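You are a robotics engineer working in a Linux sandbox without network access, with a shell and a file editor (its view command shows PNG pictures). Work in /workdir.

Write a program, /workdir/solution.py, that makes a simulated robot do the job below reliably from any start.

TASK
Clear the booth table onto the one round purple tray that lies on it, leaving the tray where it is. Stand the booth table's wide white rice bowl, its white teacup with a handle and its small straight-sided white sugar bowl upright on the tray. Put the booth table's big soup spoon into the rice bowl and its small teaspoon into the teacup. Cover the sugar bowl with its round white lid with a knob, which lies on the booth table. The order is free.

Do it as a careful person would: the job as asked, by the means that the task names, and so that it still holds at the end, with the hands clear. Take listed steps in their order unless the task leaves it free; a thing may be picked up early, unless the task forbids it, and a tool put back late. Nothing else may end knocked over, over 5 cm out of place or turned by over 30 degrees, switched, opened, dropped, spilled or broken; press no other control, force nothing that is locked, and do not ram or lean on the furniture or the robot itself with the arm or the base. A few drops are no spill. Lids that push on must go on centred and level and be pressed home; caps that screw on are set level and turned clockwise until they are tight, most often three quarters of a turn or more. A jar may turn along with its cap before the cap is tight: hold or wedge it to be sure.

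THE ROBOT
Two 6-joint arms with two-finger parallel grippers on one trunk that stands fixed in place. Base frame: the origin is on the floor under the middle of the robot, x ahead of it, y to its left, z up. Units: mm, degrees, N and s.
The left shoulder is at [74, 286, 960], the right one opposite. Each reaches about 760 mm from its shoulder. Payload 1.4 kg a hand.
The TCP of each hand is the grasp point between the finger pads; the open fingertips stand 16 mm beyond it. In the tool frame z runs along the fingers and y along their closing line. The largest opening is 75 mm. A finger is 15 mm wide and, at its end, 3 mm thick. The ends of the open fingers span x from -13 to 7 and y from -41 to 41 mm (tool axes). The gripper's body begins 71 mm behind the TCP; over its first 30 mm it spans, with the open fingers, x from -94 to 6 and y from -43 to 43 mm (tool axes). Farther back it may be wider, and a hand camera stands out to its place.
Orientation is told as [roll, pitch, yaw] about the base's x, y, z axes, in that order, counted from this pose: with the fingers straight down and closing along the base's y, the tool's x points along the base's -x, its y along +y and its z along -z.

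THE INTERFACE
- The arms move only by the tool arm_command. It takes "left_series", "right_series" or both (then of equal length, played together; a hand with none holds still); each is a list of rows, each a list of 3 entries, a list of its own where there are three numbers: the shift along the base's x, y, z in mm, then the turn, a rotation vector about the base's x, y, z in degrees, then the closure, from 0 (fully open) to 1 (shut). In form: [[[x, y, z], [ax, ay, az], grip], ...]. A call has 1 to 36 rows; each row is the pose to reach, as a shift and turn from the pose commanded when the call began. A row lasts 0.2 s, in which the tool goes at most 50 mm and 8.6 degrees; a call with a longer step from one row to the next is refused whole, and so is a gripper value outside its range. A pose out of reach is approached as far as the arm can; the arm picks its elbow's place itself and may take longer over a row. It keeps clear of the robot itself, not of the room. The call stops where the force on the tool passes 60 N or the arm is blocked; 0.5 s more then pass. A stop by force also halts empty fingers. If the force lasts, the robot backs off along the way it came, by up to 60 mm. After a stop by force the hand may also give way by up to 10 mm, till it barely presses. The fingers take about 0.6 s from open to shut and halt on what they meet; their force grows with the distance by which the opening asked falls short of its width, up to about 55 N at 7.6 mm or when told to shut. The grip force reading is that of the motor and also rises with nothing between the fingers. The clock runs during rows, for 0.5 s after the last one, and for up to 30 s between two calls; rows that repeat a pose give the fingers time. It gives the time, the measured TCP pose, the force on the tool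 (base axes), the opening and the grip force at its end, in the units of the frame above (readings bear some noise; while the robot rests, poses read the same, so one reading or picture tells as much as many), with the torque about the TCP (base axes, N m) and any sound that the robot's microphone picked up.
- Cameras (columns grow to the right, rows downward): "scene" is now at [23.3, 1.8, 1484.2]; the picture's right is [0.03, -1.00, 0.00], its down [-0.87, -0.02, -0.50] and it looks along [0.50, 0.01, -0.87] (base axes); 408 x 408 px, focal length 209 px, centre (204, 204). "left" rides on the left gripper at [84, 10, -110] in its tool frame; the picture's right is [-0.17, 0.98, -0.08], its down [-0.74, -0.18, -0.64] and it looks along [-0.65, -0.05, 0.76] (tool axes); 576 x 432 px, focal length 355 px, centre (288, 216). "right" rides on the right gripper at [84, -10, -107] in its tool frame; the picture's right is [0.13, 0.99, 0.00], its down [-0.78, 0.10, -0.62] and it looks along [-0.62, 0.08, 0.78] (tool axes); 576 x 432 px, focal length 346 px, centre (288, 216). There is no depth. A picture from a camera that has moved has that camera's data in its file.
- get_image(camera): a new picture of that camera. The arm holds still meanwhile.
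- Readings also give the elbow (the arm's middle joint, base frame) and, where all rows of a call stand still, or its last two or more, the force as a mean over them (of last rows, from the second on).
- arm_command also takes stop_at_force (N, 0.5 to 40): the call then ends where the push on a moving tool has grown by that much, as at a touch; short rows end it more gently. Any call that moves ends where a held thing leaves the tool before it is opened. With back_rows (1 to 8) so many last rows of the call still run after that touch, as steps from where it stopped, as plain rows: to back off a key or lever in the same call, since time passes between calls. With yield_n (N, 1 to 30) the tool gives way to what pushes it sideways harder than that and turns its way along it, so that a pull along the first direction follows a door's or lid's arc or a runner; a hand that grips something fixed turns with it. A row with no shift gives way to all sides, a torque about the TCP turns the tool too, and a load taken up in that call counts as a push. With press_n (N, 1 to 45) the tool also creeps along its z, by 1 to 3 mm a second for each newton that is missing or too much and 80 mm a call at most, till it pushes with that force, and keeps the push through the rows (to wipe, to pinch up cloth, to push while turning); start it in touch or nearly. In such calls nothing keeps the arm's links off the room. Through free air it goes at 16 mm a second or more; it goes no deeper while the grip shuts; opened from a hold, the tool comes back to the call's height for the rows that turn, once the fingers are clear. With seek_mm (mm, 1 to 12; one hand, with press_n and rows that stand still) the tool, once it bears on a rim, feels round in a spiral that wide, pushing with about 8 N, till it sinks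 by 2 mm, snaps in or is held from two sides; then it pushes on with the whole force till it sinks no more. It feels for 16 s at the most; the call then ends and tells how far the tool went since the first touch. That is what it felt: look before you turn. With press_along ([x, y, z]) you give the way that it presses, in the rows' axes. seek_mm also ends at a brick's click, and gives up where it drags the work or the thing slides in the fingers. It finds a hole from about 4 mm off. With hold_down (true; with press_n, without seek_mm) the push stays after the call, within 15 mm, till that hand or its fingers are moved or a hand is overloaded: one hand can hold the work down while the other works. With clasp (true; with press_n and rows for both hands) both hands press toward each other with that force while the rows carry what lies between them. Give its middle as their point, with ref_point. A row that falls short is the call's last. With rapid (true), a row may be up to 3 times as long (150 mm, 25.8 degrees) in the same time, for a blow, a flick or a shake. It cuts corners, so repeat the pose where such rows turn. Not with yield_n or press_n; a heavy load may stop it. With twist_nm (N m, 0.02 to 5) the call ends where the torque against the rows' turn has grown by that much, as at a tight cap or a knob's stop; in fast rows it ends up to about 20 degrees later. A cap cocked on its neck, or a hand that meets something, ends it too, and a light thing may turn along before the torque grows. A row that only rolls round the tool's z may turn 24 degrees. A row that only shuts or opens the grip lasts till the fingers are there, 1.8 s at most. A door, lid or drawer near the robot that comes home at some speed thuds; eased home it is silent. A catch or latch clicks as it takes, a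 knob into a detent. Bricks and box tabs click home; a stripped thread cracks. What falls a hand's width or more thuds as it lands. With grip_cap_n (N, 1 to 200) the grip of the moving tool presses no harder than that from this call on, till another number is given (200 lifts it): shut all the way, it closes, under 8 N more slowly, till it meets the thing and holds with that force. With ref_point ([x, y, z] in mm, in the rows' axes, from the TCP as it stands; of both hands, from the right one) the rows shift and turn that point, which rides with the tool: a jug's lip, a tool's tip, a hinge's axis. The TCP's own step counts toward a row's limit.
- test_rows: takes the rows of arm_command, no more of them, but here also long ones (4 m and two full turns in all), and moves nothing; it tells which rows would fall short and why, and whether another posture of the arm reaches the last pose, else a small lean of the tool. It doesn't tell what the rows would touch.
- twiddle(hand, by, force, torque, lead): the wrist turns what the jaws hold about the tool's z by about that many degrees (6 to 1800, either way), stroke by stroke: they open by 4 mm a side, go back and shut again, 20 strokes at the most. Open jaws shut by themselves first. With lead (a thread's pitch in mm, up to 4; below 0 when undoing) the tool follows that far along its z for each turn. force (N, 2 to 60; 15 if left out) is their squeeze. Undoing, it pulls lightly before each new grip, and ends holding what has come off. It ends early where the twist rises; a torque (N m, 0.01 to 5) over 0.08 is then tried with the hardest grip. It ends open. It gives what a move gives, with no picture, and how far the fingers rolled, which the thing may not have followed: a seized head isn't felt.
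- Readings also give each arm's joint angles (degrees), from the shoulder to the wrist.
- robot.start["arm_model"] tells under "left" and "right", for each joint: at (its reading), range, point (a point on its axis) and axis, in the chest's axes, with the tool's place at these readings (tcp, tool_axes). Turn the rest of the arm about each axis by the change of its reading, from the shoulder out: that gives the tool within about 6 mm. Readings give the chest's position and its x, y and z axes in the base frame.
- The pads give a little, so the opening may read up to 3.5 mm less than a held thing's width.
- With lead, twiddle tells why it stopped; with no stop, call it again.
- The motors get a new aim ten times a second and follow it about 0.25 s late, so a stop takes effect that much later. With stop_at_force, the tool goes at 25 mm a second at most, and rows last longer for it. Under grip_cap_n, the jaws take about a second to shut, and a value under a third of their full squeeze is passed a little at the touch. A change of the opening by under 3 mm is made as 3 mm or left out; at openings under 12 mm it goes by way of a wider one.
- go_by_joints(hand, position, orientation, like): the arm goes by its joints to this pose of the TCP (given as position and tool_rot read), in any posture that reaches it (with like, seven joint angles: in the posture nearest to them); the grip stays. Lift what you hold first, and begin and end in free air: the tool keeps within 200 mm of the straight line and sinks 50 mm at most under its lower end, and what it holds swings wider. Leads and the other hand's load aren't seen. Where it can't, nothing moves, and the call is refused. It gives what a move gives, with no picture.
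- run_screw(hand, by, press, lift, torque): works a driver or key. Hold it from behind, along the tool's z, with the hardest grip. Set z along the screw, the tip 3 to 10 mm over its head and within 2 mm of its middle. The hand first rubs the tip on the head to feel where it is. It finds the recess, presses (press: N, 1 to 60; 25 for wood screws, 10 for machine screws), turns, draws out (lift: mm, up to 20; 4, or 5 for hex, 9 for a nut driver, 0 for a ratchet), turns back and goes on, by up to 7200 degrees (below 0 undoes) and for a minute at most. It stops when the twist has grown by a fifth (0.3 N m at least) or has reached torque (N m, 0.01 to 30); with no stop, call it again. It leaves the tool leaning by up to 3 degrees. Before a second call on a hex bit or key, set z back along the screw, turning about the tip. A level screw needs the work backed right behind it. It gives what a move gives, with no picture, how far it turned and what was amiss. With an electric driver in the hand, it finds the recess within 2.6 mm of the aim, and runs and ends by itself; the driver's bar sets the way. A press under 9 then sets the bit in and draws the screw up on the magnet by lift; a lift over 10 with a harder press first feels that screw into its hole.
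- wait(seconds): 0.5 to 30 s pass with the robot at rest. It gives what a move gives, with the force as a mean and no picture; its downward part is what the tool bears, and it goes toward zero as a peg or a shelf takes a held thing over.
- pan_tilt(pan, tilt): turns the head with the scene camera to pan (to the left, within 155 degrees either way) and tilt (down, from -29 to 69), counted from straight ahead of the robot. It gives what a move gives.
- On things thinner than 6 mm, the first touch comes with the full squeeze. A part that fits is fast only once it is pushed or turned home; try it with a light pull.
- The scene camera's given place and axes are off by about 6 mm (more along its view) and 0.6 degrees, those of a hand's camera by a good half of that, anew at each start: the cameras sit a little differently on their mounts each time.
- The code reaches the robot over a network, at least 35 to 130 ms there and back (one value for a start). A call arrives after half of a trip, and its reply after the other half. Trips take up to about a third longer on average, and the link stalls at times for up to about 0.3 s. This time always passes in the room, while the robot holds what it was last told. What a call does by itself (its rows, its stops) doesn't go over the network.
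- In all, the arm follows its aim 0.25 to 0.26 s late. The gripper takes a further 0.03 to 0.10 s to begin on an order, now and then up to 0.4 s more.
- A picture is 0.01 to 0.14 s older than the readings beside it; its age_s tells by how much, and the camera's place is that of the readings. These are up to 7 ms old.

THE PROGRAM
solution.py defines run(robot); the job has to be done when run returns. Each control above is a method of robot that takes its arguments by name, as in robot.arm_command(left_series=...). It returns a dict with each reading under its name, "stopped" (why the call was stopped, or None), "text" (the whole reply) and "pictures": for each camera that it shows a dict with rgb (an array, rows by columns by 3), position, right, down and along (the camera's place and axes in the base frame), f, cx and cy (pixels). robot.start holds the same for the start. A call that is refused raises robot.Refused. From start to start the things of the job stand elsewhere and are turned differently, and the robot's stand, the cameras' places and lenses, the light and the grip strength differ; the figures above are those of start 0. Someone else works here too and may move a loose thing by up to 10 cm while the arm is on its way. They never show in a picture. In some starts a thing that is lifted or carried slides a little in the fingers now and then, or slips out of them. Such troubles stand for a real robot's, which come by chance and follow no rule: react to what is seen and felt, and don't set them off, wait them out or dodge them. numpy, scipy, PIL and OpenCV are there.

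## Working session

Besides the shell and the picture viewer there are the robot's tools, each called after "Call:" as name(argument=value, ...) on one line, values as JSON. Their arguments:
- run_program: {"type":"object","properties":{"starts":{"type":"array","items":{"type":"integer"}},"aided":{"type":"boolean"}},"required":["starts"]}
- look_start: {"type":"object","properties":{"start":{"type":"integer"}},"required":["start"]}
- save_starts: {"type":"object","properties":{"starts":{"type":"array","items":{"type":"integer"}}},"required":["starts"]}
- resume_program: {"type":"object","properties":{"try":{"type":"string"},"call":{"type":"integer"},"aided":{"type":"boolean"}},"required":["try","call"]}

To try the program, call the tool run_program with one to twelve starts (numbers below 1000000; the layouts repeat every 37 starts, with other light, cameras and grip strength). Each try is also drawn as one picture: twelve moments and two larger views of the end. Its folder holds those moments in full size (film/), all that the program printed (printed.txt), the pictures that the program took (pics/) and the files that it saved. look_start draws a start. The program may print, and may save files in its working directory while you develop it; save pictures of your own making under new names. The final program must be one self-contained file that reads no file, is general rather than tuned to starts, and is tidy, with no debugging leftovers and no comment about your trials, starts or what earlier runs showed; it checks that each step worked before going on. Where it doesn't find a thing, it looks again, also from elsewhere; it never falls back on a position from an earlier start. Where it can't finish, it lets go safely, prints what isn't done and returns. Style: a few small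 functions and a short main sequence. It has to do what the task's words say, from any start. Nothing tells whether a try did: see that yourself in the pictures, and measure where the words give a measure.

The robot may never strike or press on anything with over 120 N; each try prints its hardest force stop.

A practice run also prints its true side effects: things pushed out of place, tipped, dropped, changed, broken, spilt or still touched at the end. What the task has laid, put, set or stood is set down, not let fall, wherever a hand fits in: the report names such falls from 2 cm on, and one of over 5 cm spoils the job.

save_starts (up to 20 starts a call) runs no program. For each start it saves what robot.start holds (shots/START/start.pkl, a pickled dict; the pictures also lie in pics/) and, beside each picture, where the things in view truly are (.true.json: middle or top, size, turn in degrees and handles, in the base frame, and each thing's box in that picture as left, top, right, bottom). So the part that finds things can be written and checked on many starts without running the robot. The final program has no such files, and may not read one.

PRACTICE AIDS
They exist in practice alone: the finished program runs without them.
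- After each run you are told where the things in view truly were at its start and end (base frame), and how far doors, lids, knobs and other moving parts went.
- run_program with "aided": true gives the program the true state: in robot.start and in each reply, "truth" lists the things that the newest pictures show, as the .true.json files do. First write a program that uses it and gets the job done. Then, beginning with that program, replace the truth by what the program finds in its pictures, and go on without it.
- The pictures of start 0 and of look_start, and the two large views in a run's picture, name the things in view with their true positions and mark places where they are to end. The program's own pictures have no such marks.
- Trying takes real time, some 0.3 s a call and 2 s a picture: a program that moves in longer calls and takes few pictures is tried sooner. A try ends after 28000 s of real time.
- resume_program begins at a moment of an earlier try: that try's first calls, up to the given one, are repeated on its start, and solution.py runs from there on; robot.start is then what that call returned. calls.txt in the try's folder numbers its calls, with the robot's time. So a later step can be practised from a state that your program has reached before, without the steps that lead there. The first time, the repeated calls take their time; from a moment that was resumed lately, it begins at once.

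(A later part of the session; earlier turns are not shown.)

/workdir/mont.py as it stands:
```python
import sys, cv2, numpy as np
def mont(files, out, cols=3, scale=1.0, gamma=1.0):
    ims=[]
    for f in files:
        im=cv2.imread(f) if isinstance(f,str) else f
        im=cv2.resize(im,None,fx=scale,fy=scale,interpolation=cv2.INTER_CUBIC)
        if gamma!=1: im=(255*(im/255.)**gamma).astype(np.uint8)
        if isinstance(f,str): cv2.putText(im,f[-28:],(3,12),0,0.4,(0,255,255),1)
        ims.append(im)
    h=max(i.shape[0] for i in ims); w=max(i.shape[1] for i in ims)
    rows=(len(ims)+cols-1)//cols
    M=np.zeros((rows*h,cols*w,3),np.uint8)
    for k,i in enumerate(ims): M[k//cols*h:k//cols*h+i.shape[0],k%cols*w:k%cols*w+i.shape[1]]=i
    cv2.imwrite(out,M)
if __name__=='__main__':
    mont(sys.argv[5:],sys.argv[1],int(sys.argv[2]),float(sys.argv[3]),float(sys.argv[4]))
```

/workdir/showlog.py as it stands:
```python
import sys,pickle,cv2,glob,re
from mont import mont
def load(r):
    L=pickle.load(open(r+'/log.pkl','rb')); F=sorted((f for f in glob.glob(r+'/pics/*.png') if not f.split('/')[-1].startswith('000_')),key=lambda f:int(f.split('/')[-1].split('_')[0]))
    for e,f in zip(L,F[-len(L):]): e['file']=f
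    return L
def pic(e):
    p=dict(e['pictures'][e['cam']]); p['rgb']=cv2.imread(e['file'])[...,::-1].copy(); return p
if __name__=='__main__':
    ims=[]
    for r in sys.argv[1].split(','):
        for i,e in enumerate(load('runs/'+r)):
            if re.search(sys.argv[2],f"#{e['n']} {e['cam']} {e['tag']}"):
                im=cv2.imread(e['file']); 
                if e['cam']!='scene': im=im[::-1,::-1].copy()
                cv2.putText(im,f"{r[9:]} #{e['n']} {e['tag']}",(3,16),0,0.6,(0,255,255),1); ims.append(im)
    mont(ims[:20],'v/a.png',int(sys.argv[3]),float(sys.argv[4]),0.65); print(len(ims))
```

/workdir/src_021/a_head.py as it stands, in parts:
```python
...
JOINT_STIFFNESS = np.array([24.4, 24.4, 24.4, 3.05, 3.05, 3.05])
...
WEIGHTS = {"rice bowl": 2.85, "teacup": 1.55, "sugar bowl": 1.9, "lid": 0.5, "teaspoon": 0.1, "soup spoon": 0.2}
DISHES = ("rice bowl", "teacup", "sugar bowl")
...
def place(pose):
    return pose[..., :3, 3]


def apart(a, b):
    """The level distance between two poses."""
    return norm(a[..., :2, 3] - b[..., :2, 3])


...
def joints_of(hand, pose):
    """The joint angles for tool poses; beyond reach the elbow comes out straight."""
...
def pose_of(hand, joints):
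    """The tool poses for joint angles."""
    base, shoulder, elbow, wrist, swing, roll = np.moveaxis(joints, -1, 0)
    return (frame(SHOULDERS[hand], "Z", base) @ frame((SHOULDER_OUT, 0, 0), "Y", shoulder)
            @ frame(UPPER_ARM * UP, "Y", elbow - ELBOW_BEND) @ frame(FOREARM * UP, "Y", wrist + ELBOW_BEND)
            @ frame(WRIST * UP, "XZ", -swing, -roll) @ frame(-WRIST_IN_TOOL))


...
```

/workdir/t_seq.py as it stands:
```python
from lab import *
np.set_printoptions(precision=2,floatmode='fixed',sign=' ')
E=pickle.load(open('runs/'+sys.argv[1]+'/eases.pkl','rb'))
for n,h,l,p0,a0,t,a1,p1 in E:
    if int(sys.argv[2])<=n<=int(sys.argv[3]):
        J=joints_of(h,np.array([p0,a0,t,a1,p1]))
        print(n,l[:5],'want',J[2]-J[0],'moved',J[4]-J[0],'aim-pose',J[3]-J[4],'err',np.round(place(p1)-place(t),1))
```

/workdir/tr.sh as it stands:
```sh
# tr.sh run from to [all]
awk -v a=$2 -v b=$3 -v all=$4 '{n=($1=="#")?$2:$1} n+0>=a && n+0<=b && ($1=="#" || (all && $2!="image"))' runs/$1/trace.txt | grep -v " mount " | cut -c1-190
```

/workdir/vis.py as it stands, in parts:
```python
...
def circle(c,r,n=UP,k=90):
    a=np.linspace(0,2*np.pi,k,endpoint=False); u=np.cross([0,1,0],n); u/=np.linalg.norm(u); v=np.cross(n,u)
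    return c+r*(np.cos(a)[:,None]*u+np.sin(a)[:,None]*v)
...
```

```bash
cd /workdir && bash tr.sh 021_start9 60 72 | grep -v survey | cut -c1-160;  bash tr.sh 021_start9 110 119 1| grep -v survey | cut -c1-160; bash tr.sh 021_start9 192 206 1| grep -v survey | cut -c1-160; bash tr.sh 021_start9 217 222 1 | cut -c1-160;  bash tr.sh 021_start9 298 313 1| grep -v survey | cut -c1-160
```

```text
# 64    head error [-7.2 -9.5  4.8]
# 64 MOVE sugar bowl left 0.9  [90. -8. 35.] [30. -8. 35.]
#   66 observe tray 0.45 [640.2 539.6 775.9] yaw 0 tilt [2.2 3. ] ([653.0, 551.0, 769.0], 78.0, 0, [755.0, 784.0])
#   68 observe sugar bowl 0.76 [307.5 341.6 789. ] yaw 0 tilt [2.2 0.5] ([310.0, 340.0, 788.0], -12.0, 0, [755.0, 820.0])
#   70 observe sugar bowl 0.20 [311.7 357.6 801.1] yaw 0 tilt [-6.5 -2.6] ([313.0, 424.0, 788.0], -13.0, 0, [755.0, 820.0])
# 70 Trouble: the sugar bowl is not where it should be
#   110 observe lid 0.67 [761.4 272.3 775.4] yaw -0 tilt [ 0.4 -0.3] ([762.0, 273.0, 774.0], 95.0, 0, [756.0, 792.0])
111 234.8 l 6 [ 60.4  -7.8 -17.6] [755.4, 272.3, 822.0] [0.3, -55.4, -0.2] F [-16.9, 1.0, 1.4] w 47.8 0.2 
#   112 observe lid 0.62 [763.  270.6 775.5] yaw 0 tilt [0.5 0.7] ([762.0, 273.0, 774.0], 95.0, 0, [756.0, 792.0])
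113 236.6 l 3 [ 1.8 -1.8 -5.8] [759.3, 270.1, 817.1] [0.3, -55.6, -0.3] F [-0.3, 0.0, 1.1] w 47.8 0.1 
114 238.4 l 6 [ -1.1   1.  -27.7] [759.2, 270.5, 791.3] [0.1, -55.1, -0.3] F [3.5, -0.5, 2.3] w 47.8 0.0 
115 239.8 l 3 [0. 0. 0.] [761.9, 270.6, 791.2] [-0.1, -56.2, -0.1] F [1.2, -0.2, 1.1] w 18.5 56.9 
#   115 gripped 18.5 lid 0.00 [767.2 270.6 776.7] yaw -0 tilt [-0.1 -1.2] ([764.0, 273.0, 774.0], 96.0, 0, [755.0, 792.0])
116 242.1 l 8 [11.3 -0.5 53.5] [762.5, 270.9, 813.7] [0.0, -56.3, 0.0] F [-5.4, -0.5, -1.1] w 18.5 56.7 
117 244.7 l 8 [-142.2  -34.8   -7.1] [624.9, 236.8, 818.9] [0.4, -54.1, -0.6] F [-1.6, 0.5, 0.7] w 0.0 44.0 ['stopped in row 8 (left hand): the held thing left 
# 118    stayed [0.  0.3 0. ]
# 118 Trouble: the left arm stopped: stopped in row 8 (left hand): the held thing left the tool; the commanded pose is now the measured one
119 246.6 l 3 [0.  0.3 0. ] [624.9, 237.1, 818.9] [0.4, -54.1, -0.5] F [0.6, 0.3, 0.0] w 0.0 43.7 
192 392.6 l 4 [ -1.9   0.2 -11.7] [566.5, 484.1, 850.9] [-0.3, 42.3, 134.9] F [-0.5, -0.5, 1.7] w 7.0 57.1 
193 393.8 l 3 [ 0.2 -1.2 -4.6] [567.3, 482.8, 849.8] [-0.5, 42.6, 134.6] F [-1.6, -1.9, 2.7] w 7.0 57.2 
#   194 down False teaspoon 0.00 [557.8 492.6 816.6] yaw 134 tilt [-37.1 -37.3] ([556.0, 496.0, 820.0], 134.0, 51, [761.0, 879.0])
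195 395.3 l 4 [ 2.5  1.9 13.1] [567.8, 483.3, 850.8] [-0.8, 42.8, 134.4] F [8.0, 6.3, -0.5] w 7.0 57.1 
196 397.5 l 3 [0. 0. 0.] [567.6, 483.5, 850.4] [-0.8, 42.8, 134.5] F [0.1, 0.7, -0.6] w 22.9 0.0 
197 399.6 l 8 [-18.   22.2  40.7] [549.6, 504.0, 880.1] [-1.0, 42.9, 134.7] F [3.7, 2.9, -1.4] w 22.9 0.1 
# 197 Trouble: no clear way for the left hand
198 401.1 l 4 [  0.2  -0.7 -10.4] [548.4, 502.9, 878.6] [-0.5, 42.8, 134.8] F [-6.2, -7.4, 1.0] w 74.9 0.1 
199 402.3 l 3 [0. 0. 0.] [548.3, 503.2, 878.8] [-0.6, 42.8, 134.9] F [-2.6, -2.8, 0.1] w 74.9 0.2 
200 404.2 l 7 [-0.1 -0.1 38.3] [548.0, 502.5, 908.8] [0.1, 42.8, 135.3] F [-3.4, -3.4, -1.9] w 74.9 0.0 
201 409.2 l 22 [-815.1  121.6  161.6] [-266.5, 627.1, 1072.4] [0.1, -28.7, 135.5] F [-4.2, 5.8, 3.7] w 74.9 0.1 
# 203    head error [ -9.  -11.    6.3]
204 416.2 l 21 [ 771.2 -135.   -95. ] [506.0, 493.4, 982.3] [-11.2, 28.8, 129.6] F [5.8, 5.5, 0.5] w 74.9 0.0 
#   205 observe teaspoon 0.28 [570.2 496.8 752.4] yaw 125 tilt [-36.3 -36.4] ([560.0, 491.0, 813.0], 133.0, 43, [760.0, 867.0])
206 430.3 l 32 [-102.4 -360.7  -60.8] [403.2, 130.8, 920.2] [10.7, 29.2, -99.2] F [4.5, -5.1, -0.1] w 74.9 0.0 
#   217 observe teaspoon 0.24 [160.7 337.2 759.6] yaw -79 tilt [-0.2 -0. ] ([560.0, 491.0, 813.0], 133.0, 43, [760.0, 867.0])
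218 484.1 l 35 [-508.3  314.4  174.6] [-262.4, 627.0, 1082.4] [-0.2, -30.3, 134.5] F [6.6, -7.3, -7.8] w 74.9 0.1 
219 490.5 r 31 [-390.6  762.6  -65.2] [103.9, 278.7, 1023.1] [-31.5, 22.1, 178.7] F [-0.8, 8.2, 3.1] w 74.9 0.1 ["right hand out of reach, approached as far as 
# 220    stayed [ 1.1 -0.5  0.2]
221 494.1 r 11 [ 251.8 -304.2   15.6] [357.9, -21.3, 1037.0] [-10.4, 20.2, 146.7] F [2.1, 2.4, 1.7] w 74.9 0.1 
#   298 observe soup spoon 0.69 [313.4 217.5 768. ] yaw 172 tilt [0.1 0.8] ([310.0, 215.0, 764.0], 173.0, 0, [755.0, 774.0])
# 298 MOVE soup spoon left 0.8  [-7.5  0.   0. ] [-56.7  24.2  39. ]
299 791.3 l 12 [-16.5  53.7  -3.7] [289.5, 246.4, 921.2] [0.2, 10.6, -15.4] F [3.7, -1.1, 0.0] w 74.9 0.1 
#   300 observe soup spoon 0.62 [308.9 219.9 761.9] yaw 174 tilt [0.1 0.8] ([310.0, 215.0, 764.0], 173.0, 0, [755.0, 774.0])
301 799.3 l 5 [  58.2  -29.9 -120.4] [348.9, 217.8, 805.8] [-0.1, -0.5, -6.1] F [1.4, 0.6, 1.9] w 35.9 0.1 
#   302 observe soup spoon 0.48 [314.4 213.8 757.4] yaw 174 tilt [0.1 0.8] ([310.0, 215.0, 764.0], 173.0, 0, [755.0, 774.0])
303 802.1 l 5 [  3.9  -6.5 -19. ] [349.7, 212.3, 785.7] [0.0, 0.1, -6.3] F [-3.5, 1.7, 0.8] w 35.9 0.1 
304 803.2 l 3 [-1.9  0.7 -4.7] [352.8, 211.2, 782.5] [-0.1, -0.6, -6.3] F [1.2, 0.0, 1.6] w 35.9 0.1 
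305 804.4 l 3 [-3.2  0.9 -5.1] [349.4, 211.2, 776.5] [0.1, 0.2, -6.1] F [-3.4, 0.7, 2.3] w 35.9 0.1 
306 805.5 l 3 [-0.1 -0.8 -3.9] [349.2, 210.9, 773.5] [0.1, 0.2, -6.1] F [1.9, -0.2, 1.0] w 35.9 0.1 
307 806.7 l 3 [-0.1 -0.1 -4. ] [349.8, 210.9, 771.0] [0.1, 0.2, -6.1] F [-1.0, -0.1, 3.5] w 35.9 0.1 
308 807.9 l 3 [-0.4 -0.2 -4. ] [349.9, 210.9, 770.8] [0.1, 0.2, -6.1] F [1.2, 0.5, 5.3] w 35.9 0.2 
309 809.0 l 3 [-0.1 -0.2 -4. ] [349.8, 210.8, 770.6] [0.1, 0.2, -6.1] F [-2.2, 2.7, 8.4] w 35.9 0.2 
# 309    touch [-1.   0.3  1.7]
310 810.4 l 3 [0. 0. 0.] [350.3, 213.0, 770.5] [0.7, 0.2, -6.2] F [-1.2, 1.1, 8.4] w 9.4 56.8 
#   310 gripped 9.4 soup spoon 0.00 [311.5 217.3 762.6] yaw 174 tilt [0.7 0.1] ([311.0, 217.0, 764.0], 175.0, 1, [755.0, 774.0])
311 812.4 l 7 [ 7.3  0.3 43.3] [350.5, 211.8, 794.7] [0.3, 0.4, -6.2] F [-4.0, 1.1, -2.8] w 9.4 56.8 
312 814.5 l 18 [254.6 278.4 157.6] [429.8, 244.8, 840.2] [7.4, -0.9, -23.2] F [0.2, -0.8, -0.2] w 0.0 43.6 ['stopped in row 5 (left hand): the held thing left t
# 313    stayed [-0.1  0.   0. ]
# 313 Trouble: the left arm stopped: stopped in row 5 (left hand): the held thing left the tool; the commanded pose is now the measured one
```

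```bash
cd /workdir && bash tr.sh 021_start38 44 62 1 | cut -c1-160; python3 - <<'E'
from lab import *
for e in load('runs/021_start38'):
    if 35<e['n']<68: print(e['n'],e['cam'],e['T']['tray'].get('centre'),e['T']['sugar bowl']['centre'],e['T']['rice bowl']['centre'])
E
bash tr.sh 021_start15 54 66 1 | grep -v survey| cut -c1-160; bash tr.sh 021_start15 140 168 | cut -c1-160
```

```text
44 97.6 r 4 [ -0.    3.9 -17.6] [418.8, 11.6, 812.9] [-11.1, 11.8, 87.9] F [-2.4, -2.3, -1.2] w 35.9 0.1 
45 99.1 r 3 [0. 0. 0.] [423.5, 11.6, 819.1] [-12.7, 12.0, 87.5] F [0.6, -0.6, 1.3] w 5.9 55.1 
#   45 gripped 5.9 rice bowl 0.00 [483.4  15.5 795.7] yaw 0 tilt [-0.3 -1.4] ([486.0, 10.0, 788.0], 116.0, 5, [750.0, 825.0])
46 101.3 r 8 [10.  -0.1 45.5] [423.7, 12.1, 846.4] [-12.7, 11.8, 87.7] F [-1.0, -2.2, -3.9] w 5.1 55.2 
47 104.4 r 12 [170.1 -88.    6. ] [593.4, -76.3, 858.8] [-9.1, 10.8, 133.0] F [-11.5, -6.2, -3.0] w 4.9 54.9 
#   48 held rice bowl 0.59 [632.3 -35.1 820.9] yaw 44 tilt [-8.   1.3] ([627.0, -37.0, 816.0], 163.0, 11, [775.0, 857.0])
49 107.9 r 9 [21.9  6.  16.5] [608.7, -74.2, 858.6] [-15.7, 6.0, 131.8] F [2.8, 2.0, -3.0] w 4.9 54.8 
50 109.5 r 5 [ -1.2  -0.6 -26.4] [612.4, -73.2, 847.9] [-16.5, 6.1, 132.0] F [2.5, 1.0, 0.0] w 4.9 55.6 
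51 110.8 r 3 [-1.9  2.7 -6.5] [608.0, -73.0, 833.1] [-15.4, 5.9, 132.2] F [-11.1, -6.1, -3.5] w 4.9 55.1 
52 112.2 r 4 [ 3.8 -1.2 14.5] [611.8, -73.2, 845.6] [-16.4, 6.1, 131.7] F [-4.3, -1.7, -3.4] w 4.9 54.7 
53 113.7 r 5 [ -3.5   1.  -23.9] [611.1, -72.6, 831.7] [-16.3, 6.0, 132.0] F [2.8, 2.8, -1.6] w 4.9 54.8 
54 114.9 r 3 [-2.3 -1.7 -4.9] [612.5, -75.5, 825.0] [-16.4, 6.5, 131.4] F [8.5, 3.9, -0.4] w 4.9 55.2 
55 116.0 r 3 [2.3 3.3 0.5] [610.7, -74.6, 827.9] [-16.0, 6.4, 131.7] F [-10.9, -6.4, -2.9] w 4.9 55.0 
56 117.2 r 3 [-0.4 -0.2 -7.6] [612.8, -73.1, 827.2] [-16.6, 6.5, 131.7] F [1.1, -0.7, -0.2] w 4.9 55.5 
57 118.4 r 3 [ 0.1  0.  -4. ] [615.3, -73.0, 823.6] [-17.2, 6.9, 131.5] F [1.3, 1.0, -0.3] w 4.9 55.1 
58 119.5 r 3 [-2.3 -1.2 -5.1] [618.1, -71.3, 822.3] [-18.1, 6.9, 131.6] F [7.8, 3.7, 1.0] w 4.9 55.3 
59 120.7 r 3 [-0.1 -0.1 -4.1] [618.9, -70.2, 821.8] [-18.4, 7.0, 131.6] F [6.6, 3.0, 0.8] w 4.9 55.4 
#   59 down rice bowl 0.00 [658.7 -22.4 805.1] yaw 45 tilt [ 8.3 -2. ] ([657.0, -28.0, 790.0], 162.0, 2, [758.0, 822.0])
60 121.9 r 3 [ 1.9 -3.2  2.7] [617.9, -71.6, 821.7] [-18.2, 6.9, 131.3] F [0.1, -0.7, -1.4] w 4.9 55.0 
61 123.2 r 3 [0. 0. 0.] [619.8, -70.7, 825.6] [-18.5, 7.0, 131.4] F [-0.6, -1.1, 0.5] w 20.8 0.2 
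62 125.6 r 9 [ 2.5  1.3 55.3] [623.3, -68.9, 879.3] [-19.7, 7.4, 131.3] F [0.0, -1.3, -0.2] w 20.8 0.1 
37 right [726.0, -125.0, 769.0] [623.0, -177.0, 791.0] [481.0, 14.0, 785.0]
39 right [726.0, -125.0, 769.0] [623.0, -177.0, 791.0] [481.0, 14.0, 785.0]
41 right [726.0, -125.0, 769.0] [623.0, -177.0, 791.0] [481.0, 14.0, 785.0]
43 right [726.0, -125.0, 769.0] [623.0, -177.0, 791.0] [481.0, 14.0, 785.0]
48 right [748.0, -143.0, 769.0] [643.0, -190.0, 791.0] [627.0, -37.0, 816.0]
65 scene None [643.0, -190.0, 791.0] [657.0, -28.0, 789.0]
67 right [748.0, -143.0, 769.0] [643.0, -190.0, 791.0] [657.0, -28.0, 789.0]
54 157.4 r 5 [ 45.2 -39.6 -69.7] [308.9, -615.3, 901.7] [-10.7, 0.3, -165.1] F [-5.4, 7.9, -1.0] w 36.0 0.0 
#   55 observe rice bowl 0.81 [ 254.4 -557.3  782.8] yaw -0 tilt [-2.1  0.6] ([257.0, -549.0, 781.0], -75.0, 0, [751.0, 811.0])
56 159.9 r 6 [-37.9   2.  -58.8] [274.3, -611.4, 839.4] [-11.1, 0.1, -165.2] F [1.2, -2.7, -0.4] w 36.0 0.0 
#   57 observe rice bowl 0.68 [ 251.2 -556.5  782.5] yaw -0 tilt [-2.1  0.7] ([257.0, -549.0, 781.0], -75.0, 0, [751.0, 811.0])
58 162.0 r 4 [ -4.4   3.4 -14. ] [270.9, -611.0, 831.5] [-11.1, -0.1, -165.1] F [1.0, 1.0, 1.2] w 36.0 0.1 
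59 163.6 r 5 [  0.4   0.6 -23.8] [269.9, -611.0, 807.7] [-11.2, -0.1, -165.1] F [2.0, -1.0, 2.9] w 36.0 0.1 
60 165.0 r 3 [0. 0. 0.] [270.5, -611.8, 806.6] [-10.9, -0.1, -165.1] F [1.3, 0.1, 0.2] w 10.5 49.9 
#   60 gripped 10.5 rice bowl 0.00 [ 251.4 -555.7  782.5] yaw -0 tilt [-0.1  0.1] ([257.0, -549.0, 781.0], -75.0, 1, [750.0, 812.0])
61 167.0 r 7 [ 2.7 -1.1 41.3] [270.5, -611.8, 831.8] [-10.8, -0.1, -165.0] F [-1.5, 3.0, -5.1] w 10.5 50.1 
62 175.0 r 36 [151.    2.6  60. ] [417.0, -608.7, 905.2] [-10.6, -0.4, -9.4] F [6.9, -3.6, 0.8] w 0.0 38.5 ['stopped in row 36 (right hand): the held thing left
# 63    stayed [ 0.1  0.1 -0.2]
# 63 Trouble: the right arm stopped: stopped in row 36 (right hand): the held thing left the tool; the commanded pose is now the measured one
64 177.0 r 3 [ 0.1  0.1 -0.2] [417.1, -608.5, 904.9] [-10.6, -0.3, -9.3] F [0.1, -0.4, 0.6] w 0.0 38.5 
65 178.3 r 3 [0. 0. 0.] [417.1, -608.5, 905.0] [-10.6, -0.3, -9.3] F [-0.8, -0.2, 0.6] w 15.9 0.0 
66 180.3 r 7 [-5.4  6.1 38.5] [410.9, -603.1, 937.5] [-10.7, -0.5, -9.3] F [0.1, -0.3, -0.7] w 15.9 0.0 
#   141 gripped 18.6 lid 0.00 [ 251.8 -756.9  778.9] yaw -0 tilt [-0.5 -0.2] ([258.0, -747.0, 769.0], 0.0, 0, [751.0, 787.0])
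#   144 held lid 0.65 [ 411.8 -627.8  900.9] yaw 60 tilt [-0.5  0. ] ([413.0, -625.0, 893.0], 59.0, 1, [874.0, 912.0])
#   144 observe sugar bowl 0.36 [ 456.3 -666.5  798.3] yaw 60 tilt [-1.2  0.3] ([455.0, -661.0, 787.0], -20.0, 0, [755.0, 820.0])
#   146 held lid 0.67 [ 456.3 -664.3  862.7] yaw 60 tilt [-1.1  0.4] ([458.0, -661.0, 854.0], 60.0, 1, [835.0, 873.0])
#   146 observe sugar bowl 0.54 [ 454.4 -666.3  797.7] yaw 60 tilt [-1.2 -0. ] ([455.0, -661.0, 787.0], -20.0, 0, [755.0, 820.0])
# 147    lid at [-0.7  0.1 10.4] true [ 0.7  2.1 11. ] 1 ([455.0, -661.0, 787.0], -20.0, 0, [755.0, 820.0])
# 148    lid at [3.4 0.9 5.1] true [4.9 3.5 7. ] 2 ([455.0, -661.0, 787.0], -20.0, 0, [755.0, 820.0])
# 149    lid at [3.1 1.1 4.7] true [4.9 3.5 7. ] 3 ([455.0, -661.0, 787.0], -20.0, 0, [755.0, 820.0])
# 150    lid at [3.6 3.2 4.5] true [5.7 4.2 7. ] 2 ([455.0, -661.0, 787.0], -20.0, 0, [755.0, 820.0])
# 151    lid at [4.  3.9 5.3] true [5.7 4.2 7. ] 2 ([455.0, -661.0, 787.0], -20.0, 0, [755.0, 820.0])
# 152    lid at [3.2 1.1 5.8] true [5.7 4.2 7. ] 3 ([455.0, -661.0, 787.0], -20.0, 0, [755.0, 820.0])
# 153    lid at [ 1.7 -0.8  4.2] true [4.2 2.8 7. ] 3 ([455.0, -661.0, 787.0], -20.0, 0, [755.0, 820.0])
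# 154    lid at [ 2.9 -2.2  4.6] true [4.9 2.1 7. ] 2 ([455.0, -661.0, 787.0], -20.0, 0, [755.0, 820.0])
# 155    lid at [5.9 1.1 4.3] true [7.8 2.1 7. ] 2 ([455.0, -661.0, 787.0], -20.0, 0, [755.0, 820.0])
# 156    lid at [ 6.6 -0.3  5.8] true [9.2 2.1 7. ] 3 ([455.0, -661.0, 787.0], -20.0, 0, [755.0, 820.0])
# 157    lid at [3.5 0.9 4.2] true [5.7 1.4 7. ] 2 ([455.0, -661.0, 787.0], -20.0, 0, [755.0, 820.0])
# 158    lid at [6.4 3.8 4.4] true [8.5 4.2 7. ] 2 ([455.0, -661.0, 787.0], -20.0, 0, [755.0, 820.0])
# 159    lid at [5.  5.7 5.8] true [7.1 5.7 8. ] 3 ([455.0, -661.0, 787.0], -20.0, 0, [755.0, 820.0])
# 160    lid at [-0.4  3.3  6.4] true [2.1 6.4 8. ] 3 ([455.0, -661.0, 787.0], -20.0, 0, [755.0, 820.0])
# 161    lid at [-2.2 -2.2  4.3] true [-0.   1.4  7. ] 2 ([455.0, -661.0, 787.0], -20.0, 0, [755.0, 820.0])
# 162    lid at [ 3.4 -4.2  3.9] true [3.5 0.7 6. ] 2 ([456.0, -663.0, 787.0], -20.0, 0, [755.0, 820.0])
# 163    lid at [ 7.3 -0.8  3.8] true [4.9 2.1 6. ] 2 ([457.0, -666.0, 787.0], -20.0, 0, [755.0, 820.0])
# 164    lid at [ 6.3 -0.4  5.1] true [3.5 2.1 6. ] 3 ([457.0, -666.0, 787.0], -20.0, 0, [755.0, 820.0])
#   168 seated lid 0.77 [ 459.1 -671.4  844. ] yaw 60 tilt [-4.6 -9. ] ([460.0, -666.0, 836.0], 60.0, 9, [811.0, 861.0])
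# 168    lid gape 9.0 score 0.77 [ -2.4 -10.1   2.9] [ 3.  0. 49.]
# 168 Trouble: the lid does not lie in the sugar bowl's rim
```

```bash
cd /workdir && bash tr.sh 021_start15 210 232 1| grep -v survey | cut -c1-150;  bash tr.sh 021_start20 160 182 1| grep -v survey | cut -c1-150; bash tr.sh 021_start19 141 154 1| grep -v survey | cut -c1-150
```

```text
#   210 observe teaspoon 0.62 [ 340.9 -121.5  758.7] yaw -29 tilt [0.3 0.5] ([345.0, -129.0, 758.0], -29.0, 0, [751.0, 765.0])
# 210 MOVE teaspoon right 0.8  [151.1   0.    0. ] [-24.5 -17.9  55.9]
211 469.5 r 5 [ 22.7 -23.8  -6.2] [334.8, -131.1, 912.9] [0.4, 20.3, 150.1] F [1.6, 3.0, 0.5] w 75.0 0.0 
#   212 observe teaspoon 0.64 [ 344.  -122.3  757.7] yaw -29 tilt [-0.2 -0.4] ([345.0, -129.0, 758.0], -29.0, 0, [751.0, 765.0])
213 476.5 r 5 [ -14.    22.9 -113.8] [321.4, -107.5, 803.2] [-0.3, 0.3, 151.0] F [-2.1, 0.6, 1.4] w 36.0 0.0 
#   214 observe teaspoon 0.60 [ 340.4 -123.   753.7] yaw -29 tilt [0.6 1. ] ([345.0, -129.0, 758.0], -29.0, 0, [751.0, 765.0])
215 479.3 r 5 [ -4.   -3.8 -21.2] [318.5, -110.9, 782.5] [0.1, 0.0, 150.9] F [-0.3, 0.2, 1.7] w 36.0 0.1 
216 480.5 r 3 [-0.1  0.3 -3.9] [318.5, -111.0, 778.2] [0.2, 0.0, 150.9] F [-1.0, 0.5, 1.5] w 36.0 0.1 
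217 481.7 r 3 [-0.3 -0.  -4.1] [318.6, -110.5, 774.8] [0.0, 0.0, 150.9] F [-0.5, 0.6, 1.8] w 36.0 0.0 
218 482.9 r 3 [ 0.2  0.  -3.9] [318.0, -111.1, 770.1] [0.1, 0.0, 150.9] F [-0.6, 0.4, 1.5] w 36.0 0.1 
219 484.1 r 3 [ 2.5  2.1 -2.6] [317.6, -111.4, 769.0] [0.3, -0.1, 150.9] F [-3.8, -2.7, 3.5] w 36.0 0.1 
220 485.3 r 3 [-2.5 -2.7 -5.4] [317.6, -111.4, 768.7] [0.3, -0.1, 150.9] F [-2.4, -0.2, 8.0] w 35.7 0.1 
221 486.5 r 3 [ 0.  -0.1 -4. ] [317.6, -111.4, 768.3] [0.3, -0.1, 150.9] F [-4.2, -0.9, 11.3] w 35.7 0.1 
# 221    touch [ 0.9 -0.3  1.6]
222 487.9 r 3 [0. 0. 0.] [322.6, -103.9, 768.1] [-1.5, -0.2, 151.2] F [-2.0, 0.2, 9.4] w 6.6 50.4 
#   222 gripped 6.6 teaspoon 0.00 [ 346.4 -116.7  758. ] yaw -29 tilt [ 1.4 -0.5] ([349.0, -123.0, 758.0], -32.0, 10, [748.0, 768.0])
223 490.1 r 8 [11.  10.7 43.9] [324.1, -104.5, 793.2] [-1.6, -0.1, 151.1] F [-0.3, 0.2, -2.7] w 6.6 50.2 
224 492.3 r 36 [  60.9 -642.8  132.6] [391.4, -151.7, 827.9] [-5.0, -1.9, 129.1] F [0.6, 0.5, 0.6] w 0.0 38.4 ['stopped in row 7 (right hand): the hel
# 225    stayed [-0.1  0.1  0. ]
# 225 Trouble: the right arm stopped: stopped in row 7 (right hand): the held thing left the tool; the commanded pose is now the measured one
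226 494.3 r 3 [-0.1  0.1  0. ] [391.3, -151.6, 827.9] [-5.0, -1.9, 129.1] F [-0.6, 0.8, 0.1] w 0.0 38.7 
227 495.7 r 3 [0. 0. 0.] [391.2, -151.4, 827.9] [-5.0, -1.9, 129.2] F [-0.3, -0.1, -0.3] w 15.9 0.1 
228 497.7 r 7 [ 2.4  1.4 36.9] [391.2, -151.1, 859.2] [-4.7, -1.9, 129.3] F [1.3, -0.2, -1.5] w 15.9 0.0 
229 505.3 r 35 [-664.5 -480.5  215.2] [-267.7, -632.6, 1081.8] [0.3, -30.3, -134.2] F [0.2, 1.1, -0.6] w 15.9 0.2 
# 231    head error [-17.9  11.5  30.4]
232 515.8 r 36 [ 586.7  526.4 -166.4] [315.7, -104.0, 910.6] [0.6, 29.5, 134.7] F [1.5, 3.2, -0.5] w 74.7 0.0 
#   160 observe teaspoon 0.65 [ 336.  -182.   749.2] yaw -51 tilt [-0.5 -0.4] ([347.0, -168.0, 749.0], -47.0, 0, [742.0, 756.0])
# 160 MOVE teaspoon right 0.0  [129.2   0.    0. ] [-30.   0.  52.]
161 361.1 r 6 [-10.4 -62.1  -0.9] [339.8, -181.6, 913.7] [0.6, 10.2, 135.1] F [4.1, 4.8, 0.6] w 74.6 0.0 
#   162 observe teaspoon 0.63 [ 338.8 -180.7  742.9] yaw -51 tilt [-0.1 -0.1] ([347.0, -168.0, 749.0], -47.0, 0, [742.0, 756.0])
163 368.9 r 5 [ -18.3   22.6 -129. ] [324.9, -158.8, 788.9] [-0.7, 0.5, 129.6] F [-1.2, 0.7, 2.0] w 35.8 0.0 
#   164 observe teaspoon 0.48 [ 338.9 -180.1  739.5] yaw -51 tilt [1.5 1.2] ([347.0, -168.0, 749.0], -47.0, 0, [742.0, 756.0])
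165 371.8 r 5 [ -2.   -2.9 -20.8] [321.3, -161.3, 767.3] [0.2, 0.2, 129.3] F [-1.4, 0.0, 1.3] w 35.8 0.0 
166 373.0 r 3 [ 4.9  3.6 -1.8] [322.6, -160.4, 764.1] [0.4, 0.0, 129.3] F [-3.2, -1.1, 1.9] w 35.8 0.1 
167 374.2 r 3 [-4.9 -3.4 -6.1] [322.0, -161.4, 760.4] [0.2, -0.1, 129.3] F [-0.4, 0.3, 0.6] w 35.8 0.0 
168 375.4 r 3 [ 1.6  2.  -2.8] [322.2, -160.2, 756.6] [0.1, 0.0, 129.4] F [-0.2, -1.1, 1.6] w 35.8 0.0 
169 376.6 r 3 [ 0.1 -1.2 -4.1] [322.3, -160.5, 756.2] [0.2, 0.0, 129.4] F [-1.9, -1.3, 5.2] w 35.8 0.4 
170 377.9 r 3 [-1.8 -1.3 -4.7] [322.1, -160.6, 756.1] [0.2, 0.1, 129.3] F [-1.4, -0.4, 9.6] w 35.8 0.3 
# 170    touch [ 1.7 -1.7  4.2]
171 379.3 r 3 [0. 0. 0.] [316.2, -166.9, 755.4] [1.9, 0.5, 129.1] F [-2.6, -0.2, 9.3] w 7.4 56.8 
#   171 gripped 7.4 teaspoon 0.00 [ 333.  -188.1  745.6] yaw -51 tilt [-1.6  1.2] ([340.0, -179.0, 749.0], -46.0, 8, [740.0, 758.0])
172 381.7 r 7 [-0.2 -0.9 40. ] [317.2, -166.3, 780.6] [1.6, 0.6, 129.4] F [0.4, -0.5, -0.3] w 0.0 43.9 ['stopped in row 7 (right hand): the held thing
# 173    stayed [ 0.1 -0.2  0. ]
# 173 Trouble: the right arm stopped: stopped in row 7 (right hand): the held thing left the tool; the commanded pose is now the measured one
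174 383.7 r 3 [ 0.1 -0.2  0. ] [317.3, -166.5, 780.6] [1.6, 0.6, 129.3] F [-0.1, -0.1, -0.3] w 0.0 43.8 
175 385.2 r 3 [0. 0. 0.] [317.3, -166.6, 780.6] [1.6, 0.6, 129.3] F [0.7, 0.2, 0.0] w 16.0 0.0 
176 387.0 r 6 [ 2.9  2.1 35.4] [318.3, -166.4, 811.8] [1.2, 0.6, 129.2] F [1.1, 0.1, -3.6] w 16.0 0.1 
177 394.6 r 35 [-585.6 -461.   264. ] [-263.6, -627.0, 1083.3] [0.2, -30.5, -134.6] F [5.6, 6.2, -6.0] w 16.0 0.0 
# 179    head error [ 5.2 34.1  0.6]
180 403.1 r 25 [ 612.9  419.5 -169.9] [347.6, -208.5, 906.9] [-0.8, 20.0, -45.2] F [7.2, -0.8, 0.0] w 74.6 0.2 
#   181 observe teaspoon 0.60 [ 330.4 -173.9  752.5] yaw -50 tilt [1.1 0.9] ([339.0, -176.0, 749.0], -47.0, 0, [742.0, 756.0])
# 181 MOVE teaspoon right 1.0  [-50.1  -0.   10. ] [ 84.5 -17.9 -45.9]
182 410.8 r 4 [-21.1  32.4   7.1] [326.9, -174.0, 915.8] [-0.1, 10.7, -44.9] F [6.6, 0.0, 0.2] w 74.6 0.2 
#   141 observe teaspoon 0.45 [655.8 259.7 771.3] yaw -169 tilt [-0.4  1.6] ([640.0, 275.0, 760.0], -169.0, 0, [752.0, 767.0])
# 141 MOVE teaspoon left 5.1 RELAY [10.6  0.  38. ] [-90.   0.  38.]
142 305.2 l 21 [-17.8   1.8  -5.2] [578.6, 253.0, 911.5] [-10.3, -18.9, 18.1] F [9.7, -0.2, 2.0] w 75.0 0.1 
#   143 observe teaspoon 0.54 [662.8 265.1 771.7] yaw -170 tilt [ 0.3 -1.8] ([640.0, 275.0, 760.0], -169.0, 0, [752.0, 767.0])
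144 312.8 l 6 [ 105.5   16.8 -106.9] [682.9, 268.3, 815.7] [-0.4, -38.0, 10.4] F [-14.1, 1.8, 0.4] w 36.0 0.0 
#   145 observe teaspoon 0.43 [655.7 268.7 774.2] yaw -171 tilt [ 0.2 -1.2] ([640.0, 275.0, 760.0], -169.0, 0, [752.0, 767.0])
146 315.6 l 5 [ -3.5   6.  -24.6] [682.1, 272.5, 791.9] [-0.2, -38.0, 10.0] F [-3.5, 0.0, 1.4] w 36.0 0.1 
147 316.8 l 3 [3.5 1.4 0.9] [685.6, 273.1, 792.9] [-0.2, -38.7, 10.0] F [-7.1, -0.5, 1.5] w 36.0 0.0 
148 318.2 l 4 [-3.6 -0.2 -8.8] [683.3, 273.3, 786.1] [-0.1, -38.2, 10.0] F [6.6, -2.1, 0.3] w 36.0 0.1 
149 319.3 l 3 [-0.1 -0.6 -4. ] [683.2, 273.0, 785.5] [-0.1, -38.2, 9.9] F [0.3, -0.7, 2.7] w 36.0 0.1 
150 320.5 l 3 [-0.1  0.2 -4. ] [683.2, 273.1, 785.1] [-0.1, -38.2, 10.0] F [-0.5, -1.5, 3.5] w 36.0 0.1 
# 150    touch [-14.6  -2.6   8.3]
151 322.5 l 7 [-10.1  -6.6  40.9] [669.9, 271.2, 801.4] [0.1, -38.3, 9.8] F [7.5, -0.7, -1.1] w 36.0 0.0 
152 323.6 l 3 [ 0.  -1.2 -4.1] [667.8, 269.5, 797.9] [0.1, -38.2, 9.7] F [6.1, -1.2, -1.3] w 36.0 0.1 
153 325.0 l 4 [ -0.5   3.5 -15.7] [671.8, 271.0, 799.9] [-0.4, -38.9, 10.1] F [-2.1, 0.0, 2.5] w 36.0 0.0 
# 153    touch [-26.   -4.7  14.8]
154 326.6 l 3 [0. 0. 0.] [671.7, 271.0, 797.6] [-0.6, -38.8, 10.2] F [-7.9, 0.6, 0.5] w 0.0 42.8 
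#   154 gripped 0.0 teaspoon 0.00 [650.6 267.3 791.3] yaw -170 tilt [-0.3 -0.9] ([640.0, 275.0, 760.0], -169.0, 0, [752.0, 767.0])
# 154 Trouble: the fingers missed the teaspoon
```

```bash
cd /workdir && python3 t_seq.py 021_start19 146 153; echo; python3 t_seq.py 021_start38 49 59; echo;  python3 t_seq.py 021_start15 147 156; cat t_load2.py
```

```text
146  want [ 0.41  1.02  3.08 -4.20 -0.18 -0.80] moved [ 0.38  1.00  3.56 -4.68 -0.30 -0.70] aim-pose [ 0.24  0.72 -0.15 -0.00 -0.22 -0.33] err [-0.30 -0.70 -1.90]
147  want [ 0.03  0.33 -0.17 -0.14  0.11 -0.11] moved [ 0.04  0.37 -0.64 -0.43  0.11 -0.14] aim-pose [ 0.20  0.66  0.02 -0.16  0.22 -0.19] err [ 3.20 -0.10  3.10]
148  want [-0.01  0.29  0.75 -0.32  0.00  0.03] moved [ 0.01  0.32  0.71 -0.51 -0.00  0.07] aim-pose [ 0.16  0.67  0.37 -0.29  0.22 -0.16] err [ 0.90  0.10  0.30]
149  want [-0.02  0.31  0.30 -0.40  0.00 -0.04] moved [-0.02  0.01  0.13 -0.14 -0.05 -0.06] aim-pose [ 0.12  1.00  0.50 -0.74  0.28 -0.16] err [ 0.80 -0.20  3.70]
150  want [ 0.00  0.66  0.39 -0.83  0.05  0.02] moved [-0.00  0.05 -0.00 -0.03  0.06  0.08] aim-pose [ 0.13  1.31  0.72 -1.28  0.30 -0.16] err [ 0.80 -0.10  7.30]
151  want [-0.38 -6.36  8.52 -1.91  0.22  0.25] moved [-0.34 -5.95  8.01 -2.10  0.30  0.10] aim-pose [-0.25 -1.31  0.84 -0.28  0.29  0.37] err [ 2.10  0.60 -0.70]
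152  want [-0.04 -0.08  0.80 -0.43 -0.08  0.15] moved [-0.18 -0.23  1.22 -0.89  0.03  0.08] aim-pose [-0.07 -0.75 -0.09 -0.02 -0.13  0.29] err [-0.00 -1.10 -0.20]
153  want [ 0.14  0.49 -0.15 -0.15 -0.10  0.07] moved [ 0.24  0.26 -0.63 -0.40 -0.26  0.01] aim-pose [ 0.08  0.93  0.04 -0.24 -0.12  0.28] err [ 4.00  0.40  5.80]

49 rice  want [-2.31 -3.91  7.78 -8.81  6.84  0.68] moved [-2.31 -4.20  8.29 -9.31  6.67  0.51] aim-pose [-0.21 -1.88 -0.96 -2.11  0.15  0.45] err [ 0.60 -0.20  0.80]
50 rice  want [-0.00  0.11  3.04 -2.86  0.17  0.17] moved [-0.15  0.04  2.59 -3.44  0.23  0.38] aim-pose [-0.07 -0.90 -0.00 -2.04 -0.08  0.07] err [ 4.30  0.80  4.10]
51 rice  want [ 0.14  0.09  1.31 -0.31 -0.06 -0.21] moved [ 0.25  0.36  2.33 -1.57 -0.14 -0.13] aim-pose [ 0.09 -0.96 -1.47 -1.35 -0.29 -0.23] err [-0.10  1.00 -6.70]
52 rice  want [-0.11 -0.21 -0.22  0.41  0.07 -0.08] moved [-0.18 -0.30 -1.94  1.23 -0.00 -0.23] aim-pose [-0.05 -2.08  0.49 -2.76 -0.08 -0.01] err [ 3.70  0.80  9.80]
53 rice  want [ 0.07  0.17  2.47 -1.66  0.07  0.15] moved [ 0.04  0.14  2.83 -2.86  0.14  0.22] aim-pose [ 0.11 -0.54 -0.81 -1.42 -0.11  0.20] err [ 3.00  1.40 -0.10]
54 rice  want [ 0.03  0.14  0.34  0.39 -0.07 -0.07] moved [-0.15  0.03  1.62 -1.87 -0.57 -0.29] aim-pose [ 0.32 -0.47 -1.72  0.32  0.11  0.24] err [ 4.40 -1.50 -2.80]
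55 rice  want [ 0.18  0.23 -0.62  1.47  0.50  0.21] moved [ 0.15 -0.04 -0.72  1.16  0.03  0.11] aim-pose [ 0.25 -0.30 -1.12 -1.63  0.46  0.39] err [ 2.60 -0.60  4.10]
56 rice  want [ 0.04  0.42  0.72 -0.46  0.47  0.11] moved [ 0.02  0.11  0.13 -0.84  0.07  0.03] aim-pose [ 0.23 -0.26  0.15 -2.23  0.39  0.36] err [ 4.70  0.90  7.40]
57 rice  want [ 0.02  0.48  1.17 -0.37  0.40  0.08] moved [-0.03  0.07  0.97 -1.71 -0.25 -0.02] aim-pose [ 0.26 -0.16 -0.24 -1.27  0.64  0.39] err [ 7.20  1.00  7.80]
58 rice  want [ 0.05  0.60  0.75  0.61  0.66  0.10] moved [-0.06 -0.01  0.58 -1.44  0.30  0.18] aim-pose [ 0.32  0.04 -0.28  0.11  0.34  0.20] err [ 10.00   2.70  10.50]
59 rice  want [ 0.11  0.82  0.68  1.33  0.36 -0.08] moved [ 0.07  0.03  0.17 -0.51 -0.03 -0.02] aim-pose [ 0.25  0.22  0.07 -0.09  0.37 -0.06] err [ 10.80   3.80  14.00]

147 lid want [-0.25 -0.89  3.64 -3.18  0.25  0.12] moved [-0.31 -0.87  4.15 -3.57  0.50  0.22] aim-pose [-0.15 -1.09 -0.28 -0.20  0.09  0.10] err [-0.40  0.50 -2.60]
148 lid want [ 0.06  0.29  1.88 -2.31 -0.25 -0.09] moved [ 0.06 -0.13  1.72 -2.79 -0.05 -0.22] aim-pose [-0.02  0.95  0.38 -0.10 -0.55  0.03] err [ 3.00 -1.80  5.10]
149 lid want [-0.00  0.48  0.50  0.08 -0.19  0.12] moved [ 0.03 -0.20  0.48 -0.38  0.03  0.07] aim-pose [-0.06  1.40  0.35  0.55 -0.57  0.24] err [ 3.00 -1.40  6.70]
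150 lid want [ 0.23  1.50 -1.49  1.15 -0.33 -0.18] moved [ 0.20  0.96 -1.85  1.50 -0.04 -0.37] aim-pose [ 0.24  1.26 -0.07 -0.08 -0.64 -0.03] err [ 1.30 -0.30  6.50]
151 lid want [ 0.15 -0.50  2.27 -1.21 -0.34  0.08] moved [ 0.09 -0.64  1.14 -1.09 -0.06 -0.07] aim-pose [ 0.28 -0.74  1.47 -0.53 -0.62  0.24] err [ 3.80 -3.10  7.30]
152 lid want [-0.20 -0.65  2.58 -0.78 -0.16  0.38] moved [-0.26 -1.06  1.96 -1.50 -0.06  0.16] aim-pose [-0.14 -0.48  0.96  0.31 -0.46  0.44] err [ 4.70 -4.50  7.80]
153 lid want [-0.32  0.63  0.22  0.89  0.05  0.58] moved [-0.31  0.18 -0.09  0.39  0.50  0.36] aim-pose [-0.22  1.16  0.64  0.77 -0.56  0.44] err [ 4.20 -1.80  6.20]
154 lid want [-0.13  1.47 -1.56  1.35 -0.40  0.32] moved [-0.06  1.21 -2.46  1.96 -0.22  0.32] aim-pose [-0.27  0.98  0.46 -0.34 -0.53  0.23] err [ 2.20 -0.50  6.60]
155 lid want [ 0.20  1.08 -0.61  0.08 -0.29 -0.24] moved [ 0.33  0.77 -1.30  0.33 -0.04 -0.29] aim-pose [ 0.08  1.03  0.25 -0.25 -0.59 -0.16] err [ 3.20 -0.30  6.30]
156 lid want [-0.01 -0.74  2.62 -1.12 -0.29 -0.05] moved [-0.19 -1.37  2.47 -2.30  0.06 -0.17] aim-pose [ 0.25 -0.25  0.48  0.77 -0.70 -0.06] err [ 4.50 -4.90  7.80]
from lab import *
from scipy.optimize import least_squares
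np.set_printoptions(precision=2,floatmode='fixed',sign=' ')
D=[]; names=['']+list(JOB)
for r in sorted(glob.glob('runs/01[2-9]_*')+glob.glob('runs/02*')):
    if not os.path.exists(r+'/eases.pkl'): continue
    E=pickle.load(open(r+'/eases.pkl','rb'))
    for k,(n,h,l,p0,a0,t,a1,p1) in enumerate(E):
        rest=next((e for e in E[k:] if e[2]!=l),None)
        if l and (rest is None or p1[2,3]<rest[3][2,3]+10 and apart(p1,rest[3])<80): continue
        if not l and ((p1-t)[2,3]>2.5 or norm(place(p1)-place(t))>6): continue
        J=joints_of(h,np.array([p0,a0,a1,p1]))
        if min(J[:,2])<28: continue
        P=place(pose_of(h,J[3]+0.01*np.eye(7,6))); Jac=(P[:6]-P[6])/0.01
        D.append((names.index(l),J,Jac,frame((0,0,0),'Z',J[3,0])[:3,:3],r))
L=np.array([d[0] for d in D]); J=np.array([d[1] for d in D]); Jac=np.array([d[2] for d in D]); R=np.array([d[3] for d in D])
def res(x):
    lag=x[:6]; w=np.r_[0,x[6:12]][L][:,None]; K=np.array([24.4,24.4,24.4*x[12],3.05*x[13],3.05*x[13],3.05*x[13]])
    eq=J[:,2]-(w+x[14]*np.array([1,1,1,x[15],x[15],x[15]]))*Jac[:,:,2]/K
    q=np.clip(J[:,0],eq-lag,eq+lag)
    return np.einsum('nj,njk,nkl->nl',J[:,3]-q,Jac,R)
x=np.r_[JOINT_LAG,3,1.7,2,0.7,0.1,0.3,1,1,0.3,1]
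for free in (range(0),[*range(12),14],range(16)):
    free=list(free)
    def f(y): z=x.copy(); z[free]=y; return res(z).ravel()
    if free: x[free]=least_squares(f,x[free],loss='soft_l1',f_scale=0.7).x
    print(x); e=res(x)
    for k,n in enumerate(names): print('  %-10s %3d'%(n,(L==k).sum()),np.median(e[L==k],0),np.percentile(abs(e[L==k]),68,axis=0),np.percentile(abs(e[L==k]),95,axis=0))
```

```bash
cd /workdir && cat > t_lag2.py <<'E'
from lab import *
np.set_printoptions(precision=2,floatmode='fixed',sign=' ')
D=[]
for r in sorted(glob.glob('runs/02*')):
    if not os.path.exists(r+'/eases.pkl'): continue
    E=pickle.load(open(r+'/eases.pkl','rb'))
    for k,(n,h,l,p0,a0,t,a1,p1) in enumerate(E):
        if l in DISHES: continue
        nxt=[e for e in E[k:k+14] if e[0]-n<16 and e[2]==l and apart(e[7],p1)<30]
        if p1[2,3]<min(e[7][2,3] for e in nxt)+3 and (p1-t)[2,3]>2 or (l=='lid' and abs((p1-p0)[2,3])<7): continue
        J=joints_of(h,np.array([p0,a0,a1,p1,t]))
        if min(J[:,2])<28: continue
        P=place(pose_of(h,J[3]+0.01*np.eye(7,6))); Jac=(P[:6]-P[6])/0.01
        D.append((r,J,(WEIGHTS.get(l,0))*Jac[:,2]/JOINT_STIFFNESS,Jac))
J=np.array([d[1] for d in D]); dr=np.array([d[2] for d in D]); runs=np.array([d[0] for d in D]); print(len(D))
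mv=J[:,3]-J[:,0]; lag=J[:,2]-J[:,3]-dr
im=np.full((1000,1500,3),255,np.uint8); cols=np.random.default_rng(1).integers(0,220,(40,3)); ru=list(np.unique(runs))
for j in range(6):
    ox,oy=250+500*(j%3),250+500*(j//3)
    for y in (-1,-.5,0,.5,1): cv2.line(im,(ox-230,int(oy-y*150)),(ox+230,int(oy-y*150)),(200,200,200) if y else (0,0,0))
    for x in (-10,-1,0,1,10): cv2.line(im,(int(ox+np.arcsinh(x*3)*45),oy-230),(int(ox+np.arcsinh(x*3)*45),oy+230),(200,200,200))
    for a,b,r in zip(mv[:,j],lag[:,j],runs): cv2.circle(im,(int(ox+np.arcsinh(a*3)*45),int(oy-np.clip(b,-1.6,1.6)*150)),2,cols[ru.index(r)].tolist(),-1)
cv2.imwrite('v/a.png',im)
for r in ru:
    print(r,*[ '%5.2f/%5.2f'%tuple(np.median(lag[(runs==r)&(s*mv[:,j]>.3),j]) for s in (-1,1)) for j in range(6)])
E
python3 t_lag2.py 2>/dev/null
```

```text
646
runs/020_start3 -0.15/ 0.12 -1.00/ 0.67 -0.37/ 0.04 -0.19/ 0.23 -0.10/ 0.32 -0.20/ 0.24
runs/020_start38 -0.11/ 0.14 -1.22/ 0.55 -0.10/ 0.40 -0.30/-0.04 -0.37/ 0.25 -0.11/ 0.18
runs/020_start47 -0.20/ 0.24 -1.01/ 0.68 -0.52/-0.02 -0.16/ 0.37 -0.30/ 0.47 -0.24/ 0.30
runs/020_start9 -0.23/ 0.21 -0.77/ 0.74 -0.51/ 0.01 -0.27/ 0.43 -0.44/ 0.30 -0.19/ 0.41
runs/021_start15 -0.27/ 0.18 -0.94/ 0.62 -0.39/ 0.21 -0.26/ 0.19 -0.30/ 0.17 -0.24/ 0.31
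runs/021_start19 -0.25/ 0.33 -1.12/ 0.67 -0.27/ 0.07 -0.31/ 0.15 -0.26/ 0.12 -0.30/ 0.20
runs/021_start20 -0.30/ 0.29 -1.07/ 0.63 -0.33/ 0.21 -0.44/ 0.23 -0.37/ 0.23 -0.33/ 0.26
runs/021_start38 -0.24/ 0.21 -1.05/ 0.68 -0.25/ 0.20 -0.32/ 0.18 -0.29/ 0.20 -0.11/ 0.11
runs/021_start47 -0.10/ 0.29 -0.74/ 0.57 -0.41/ 0.09 -0.30/ 0.27 -0.42/ 0.01 -0.30/ 0.24
runs/021_start9 -0.16/ 0.13 -0.98/ 0.70 -0.32/ 0.17 -0.21/ 0.25 -0.49/ 0.23  0.03/ 0.21
```

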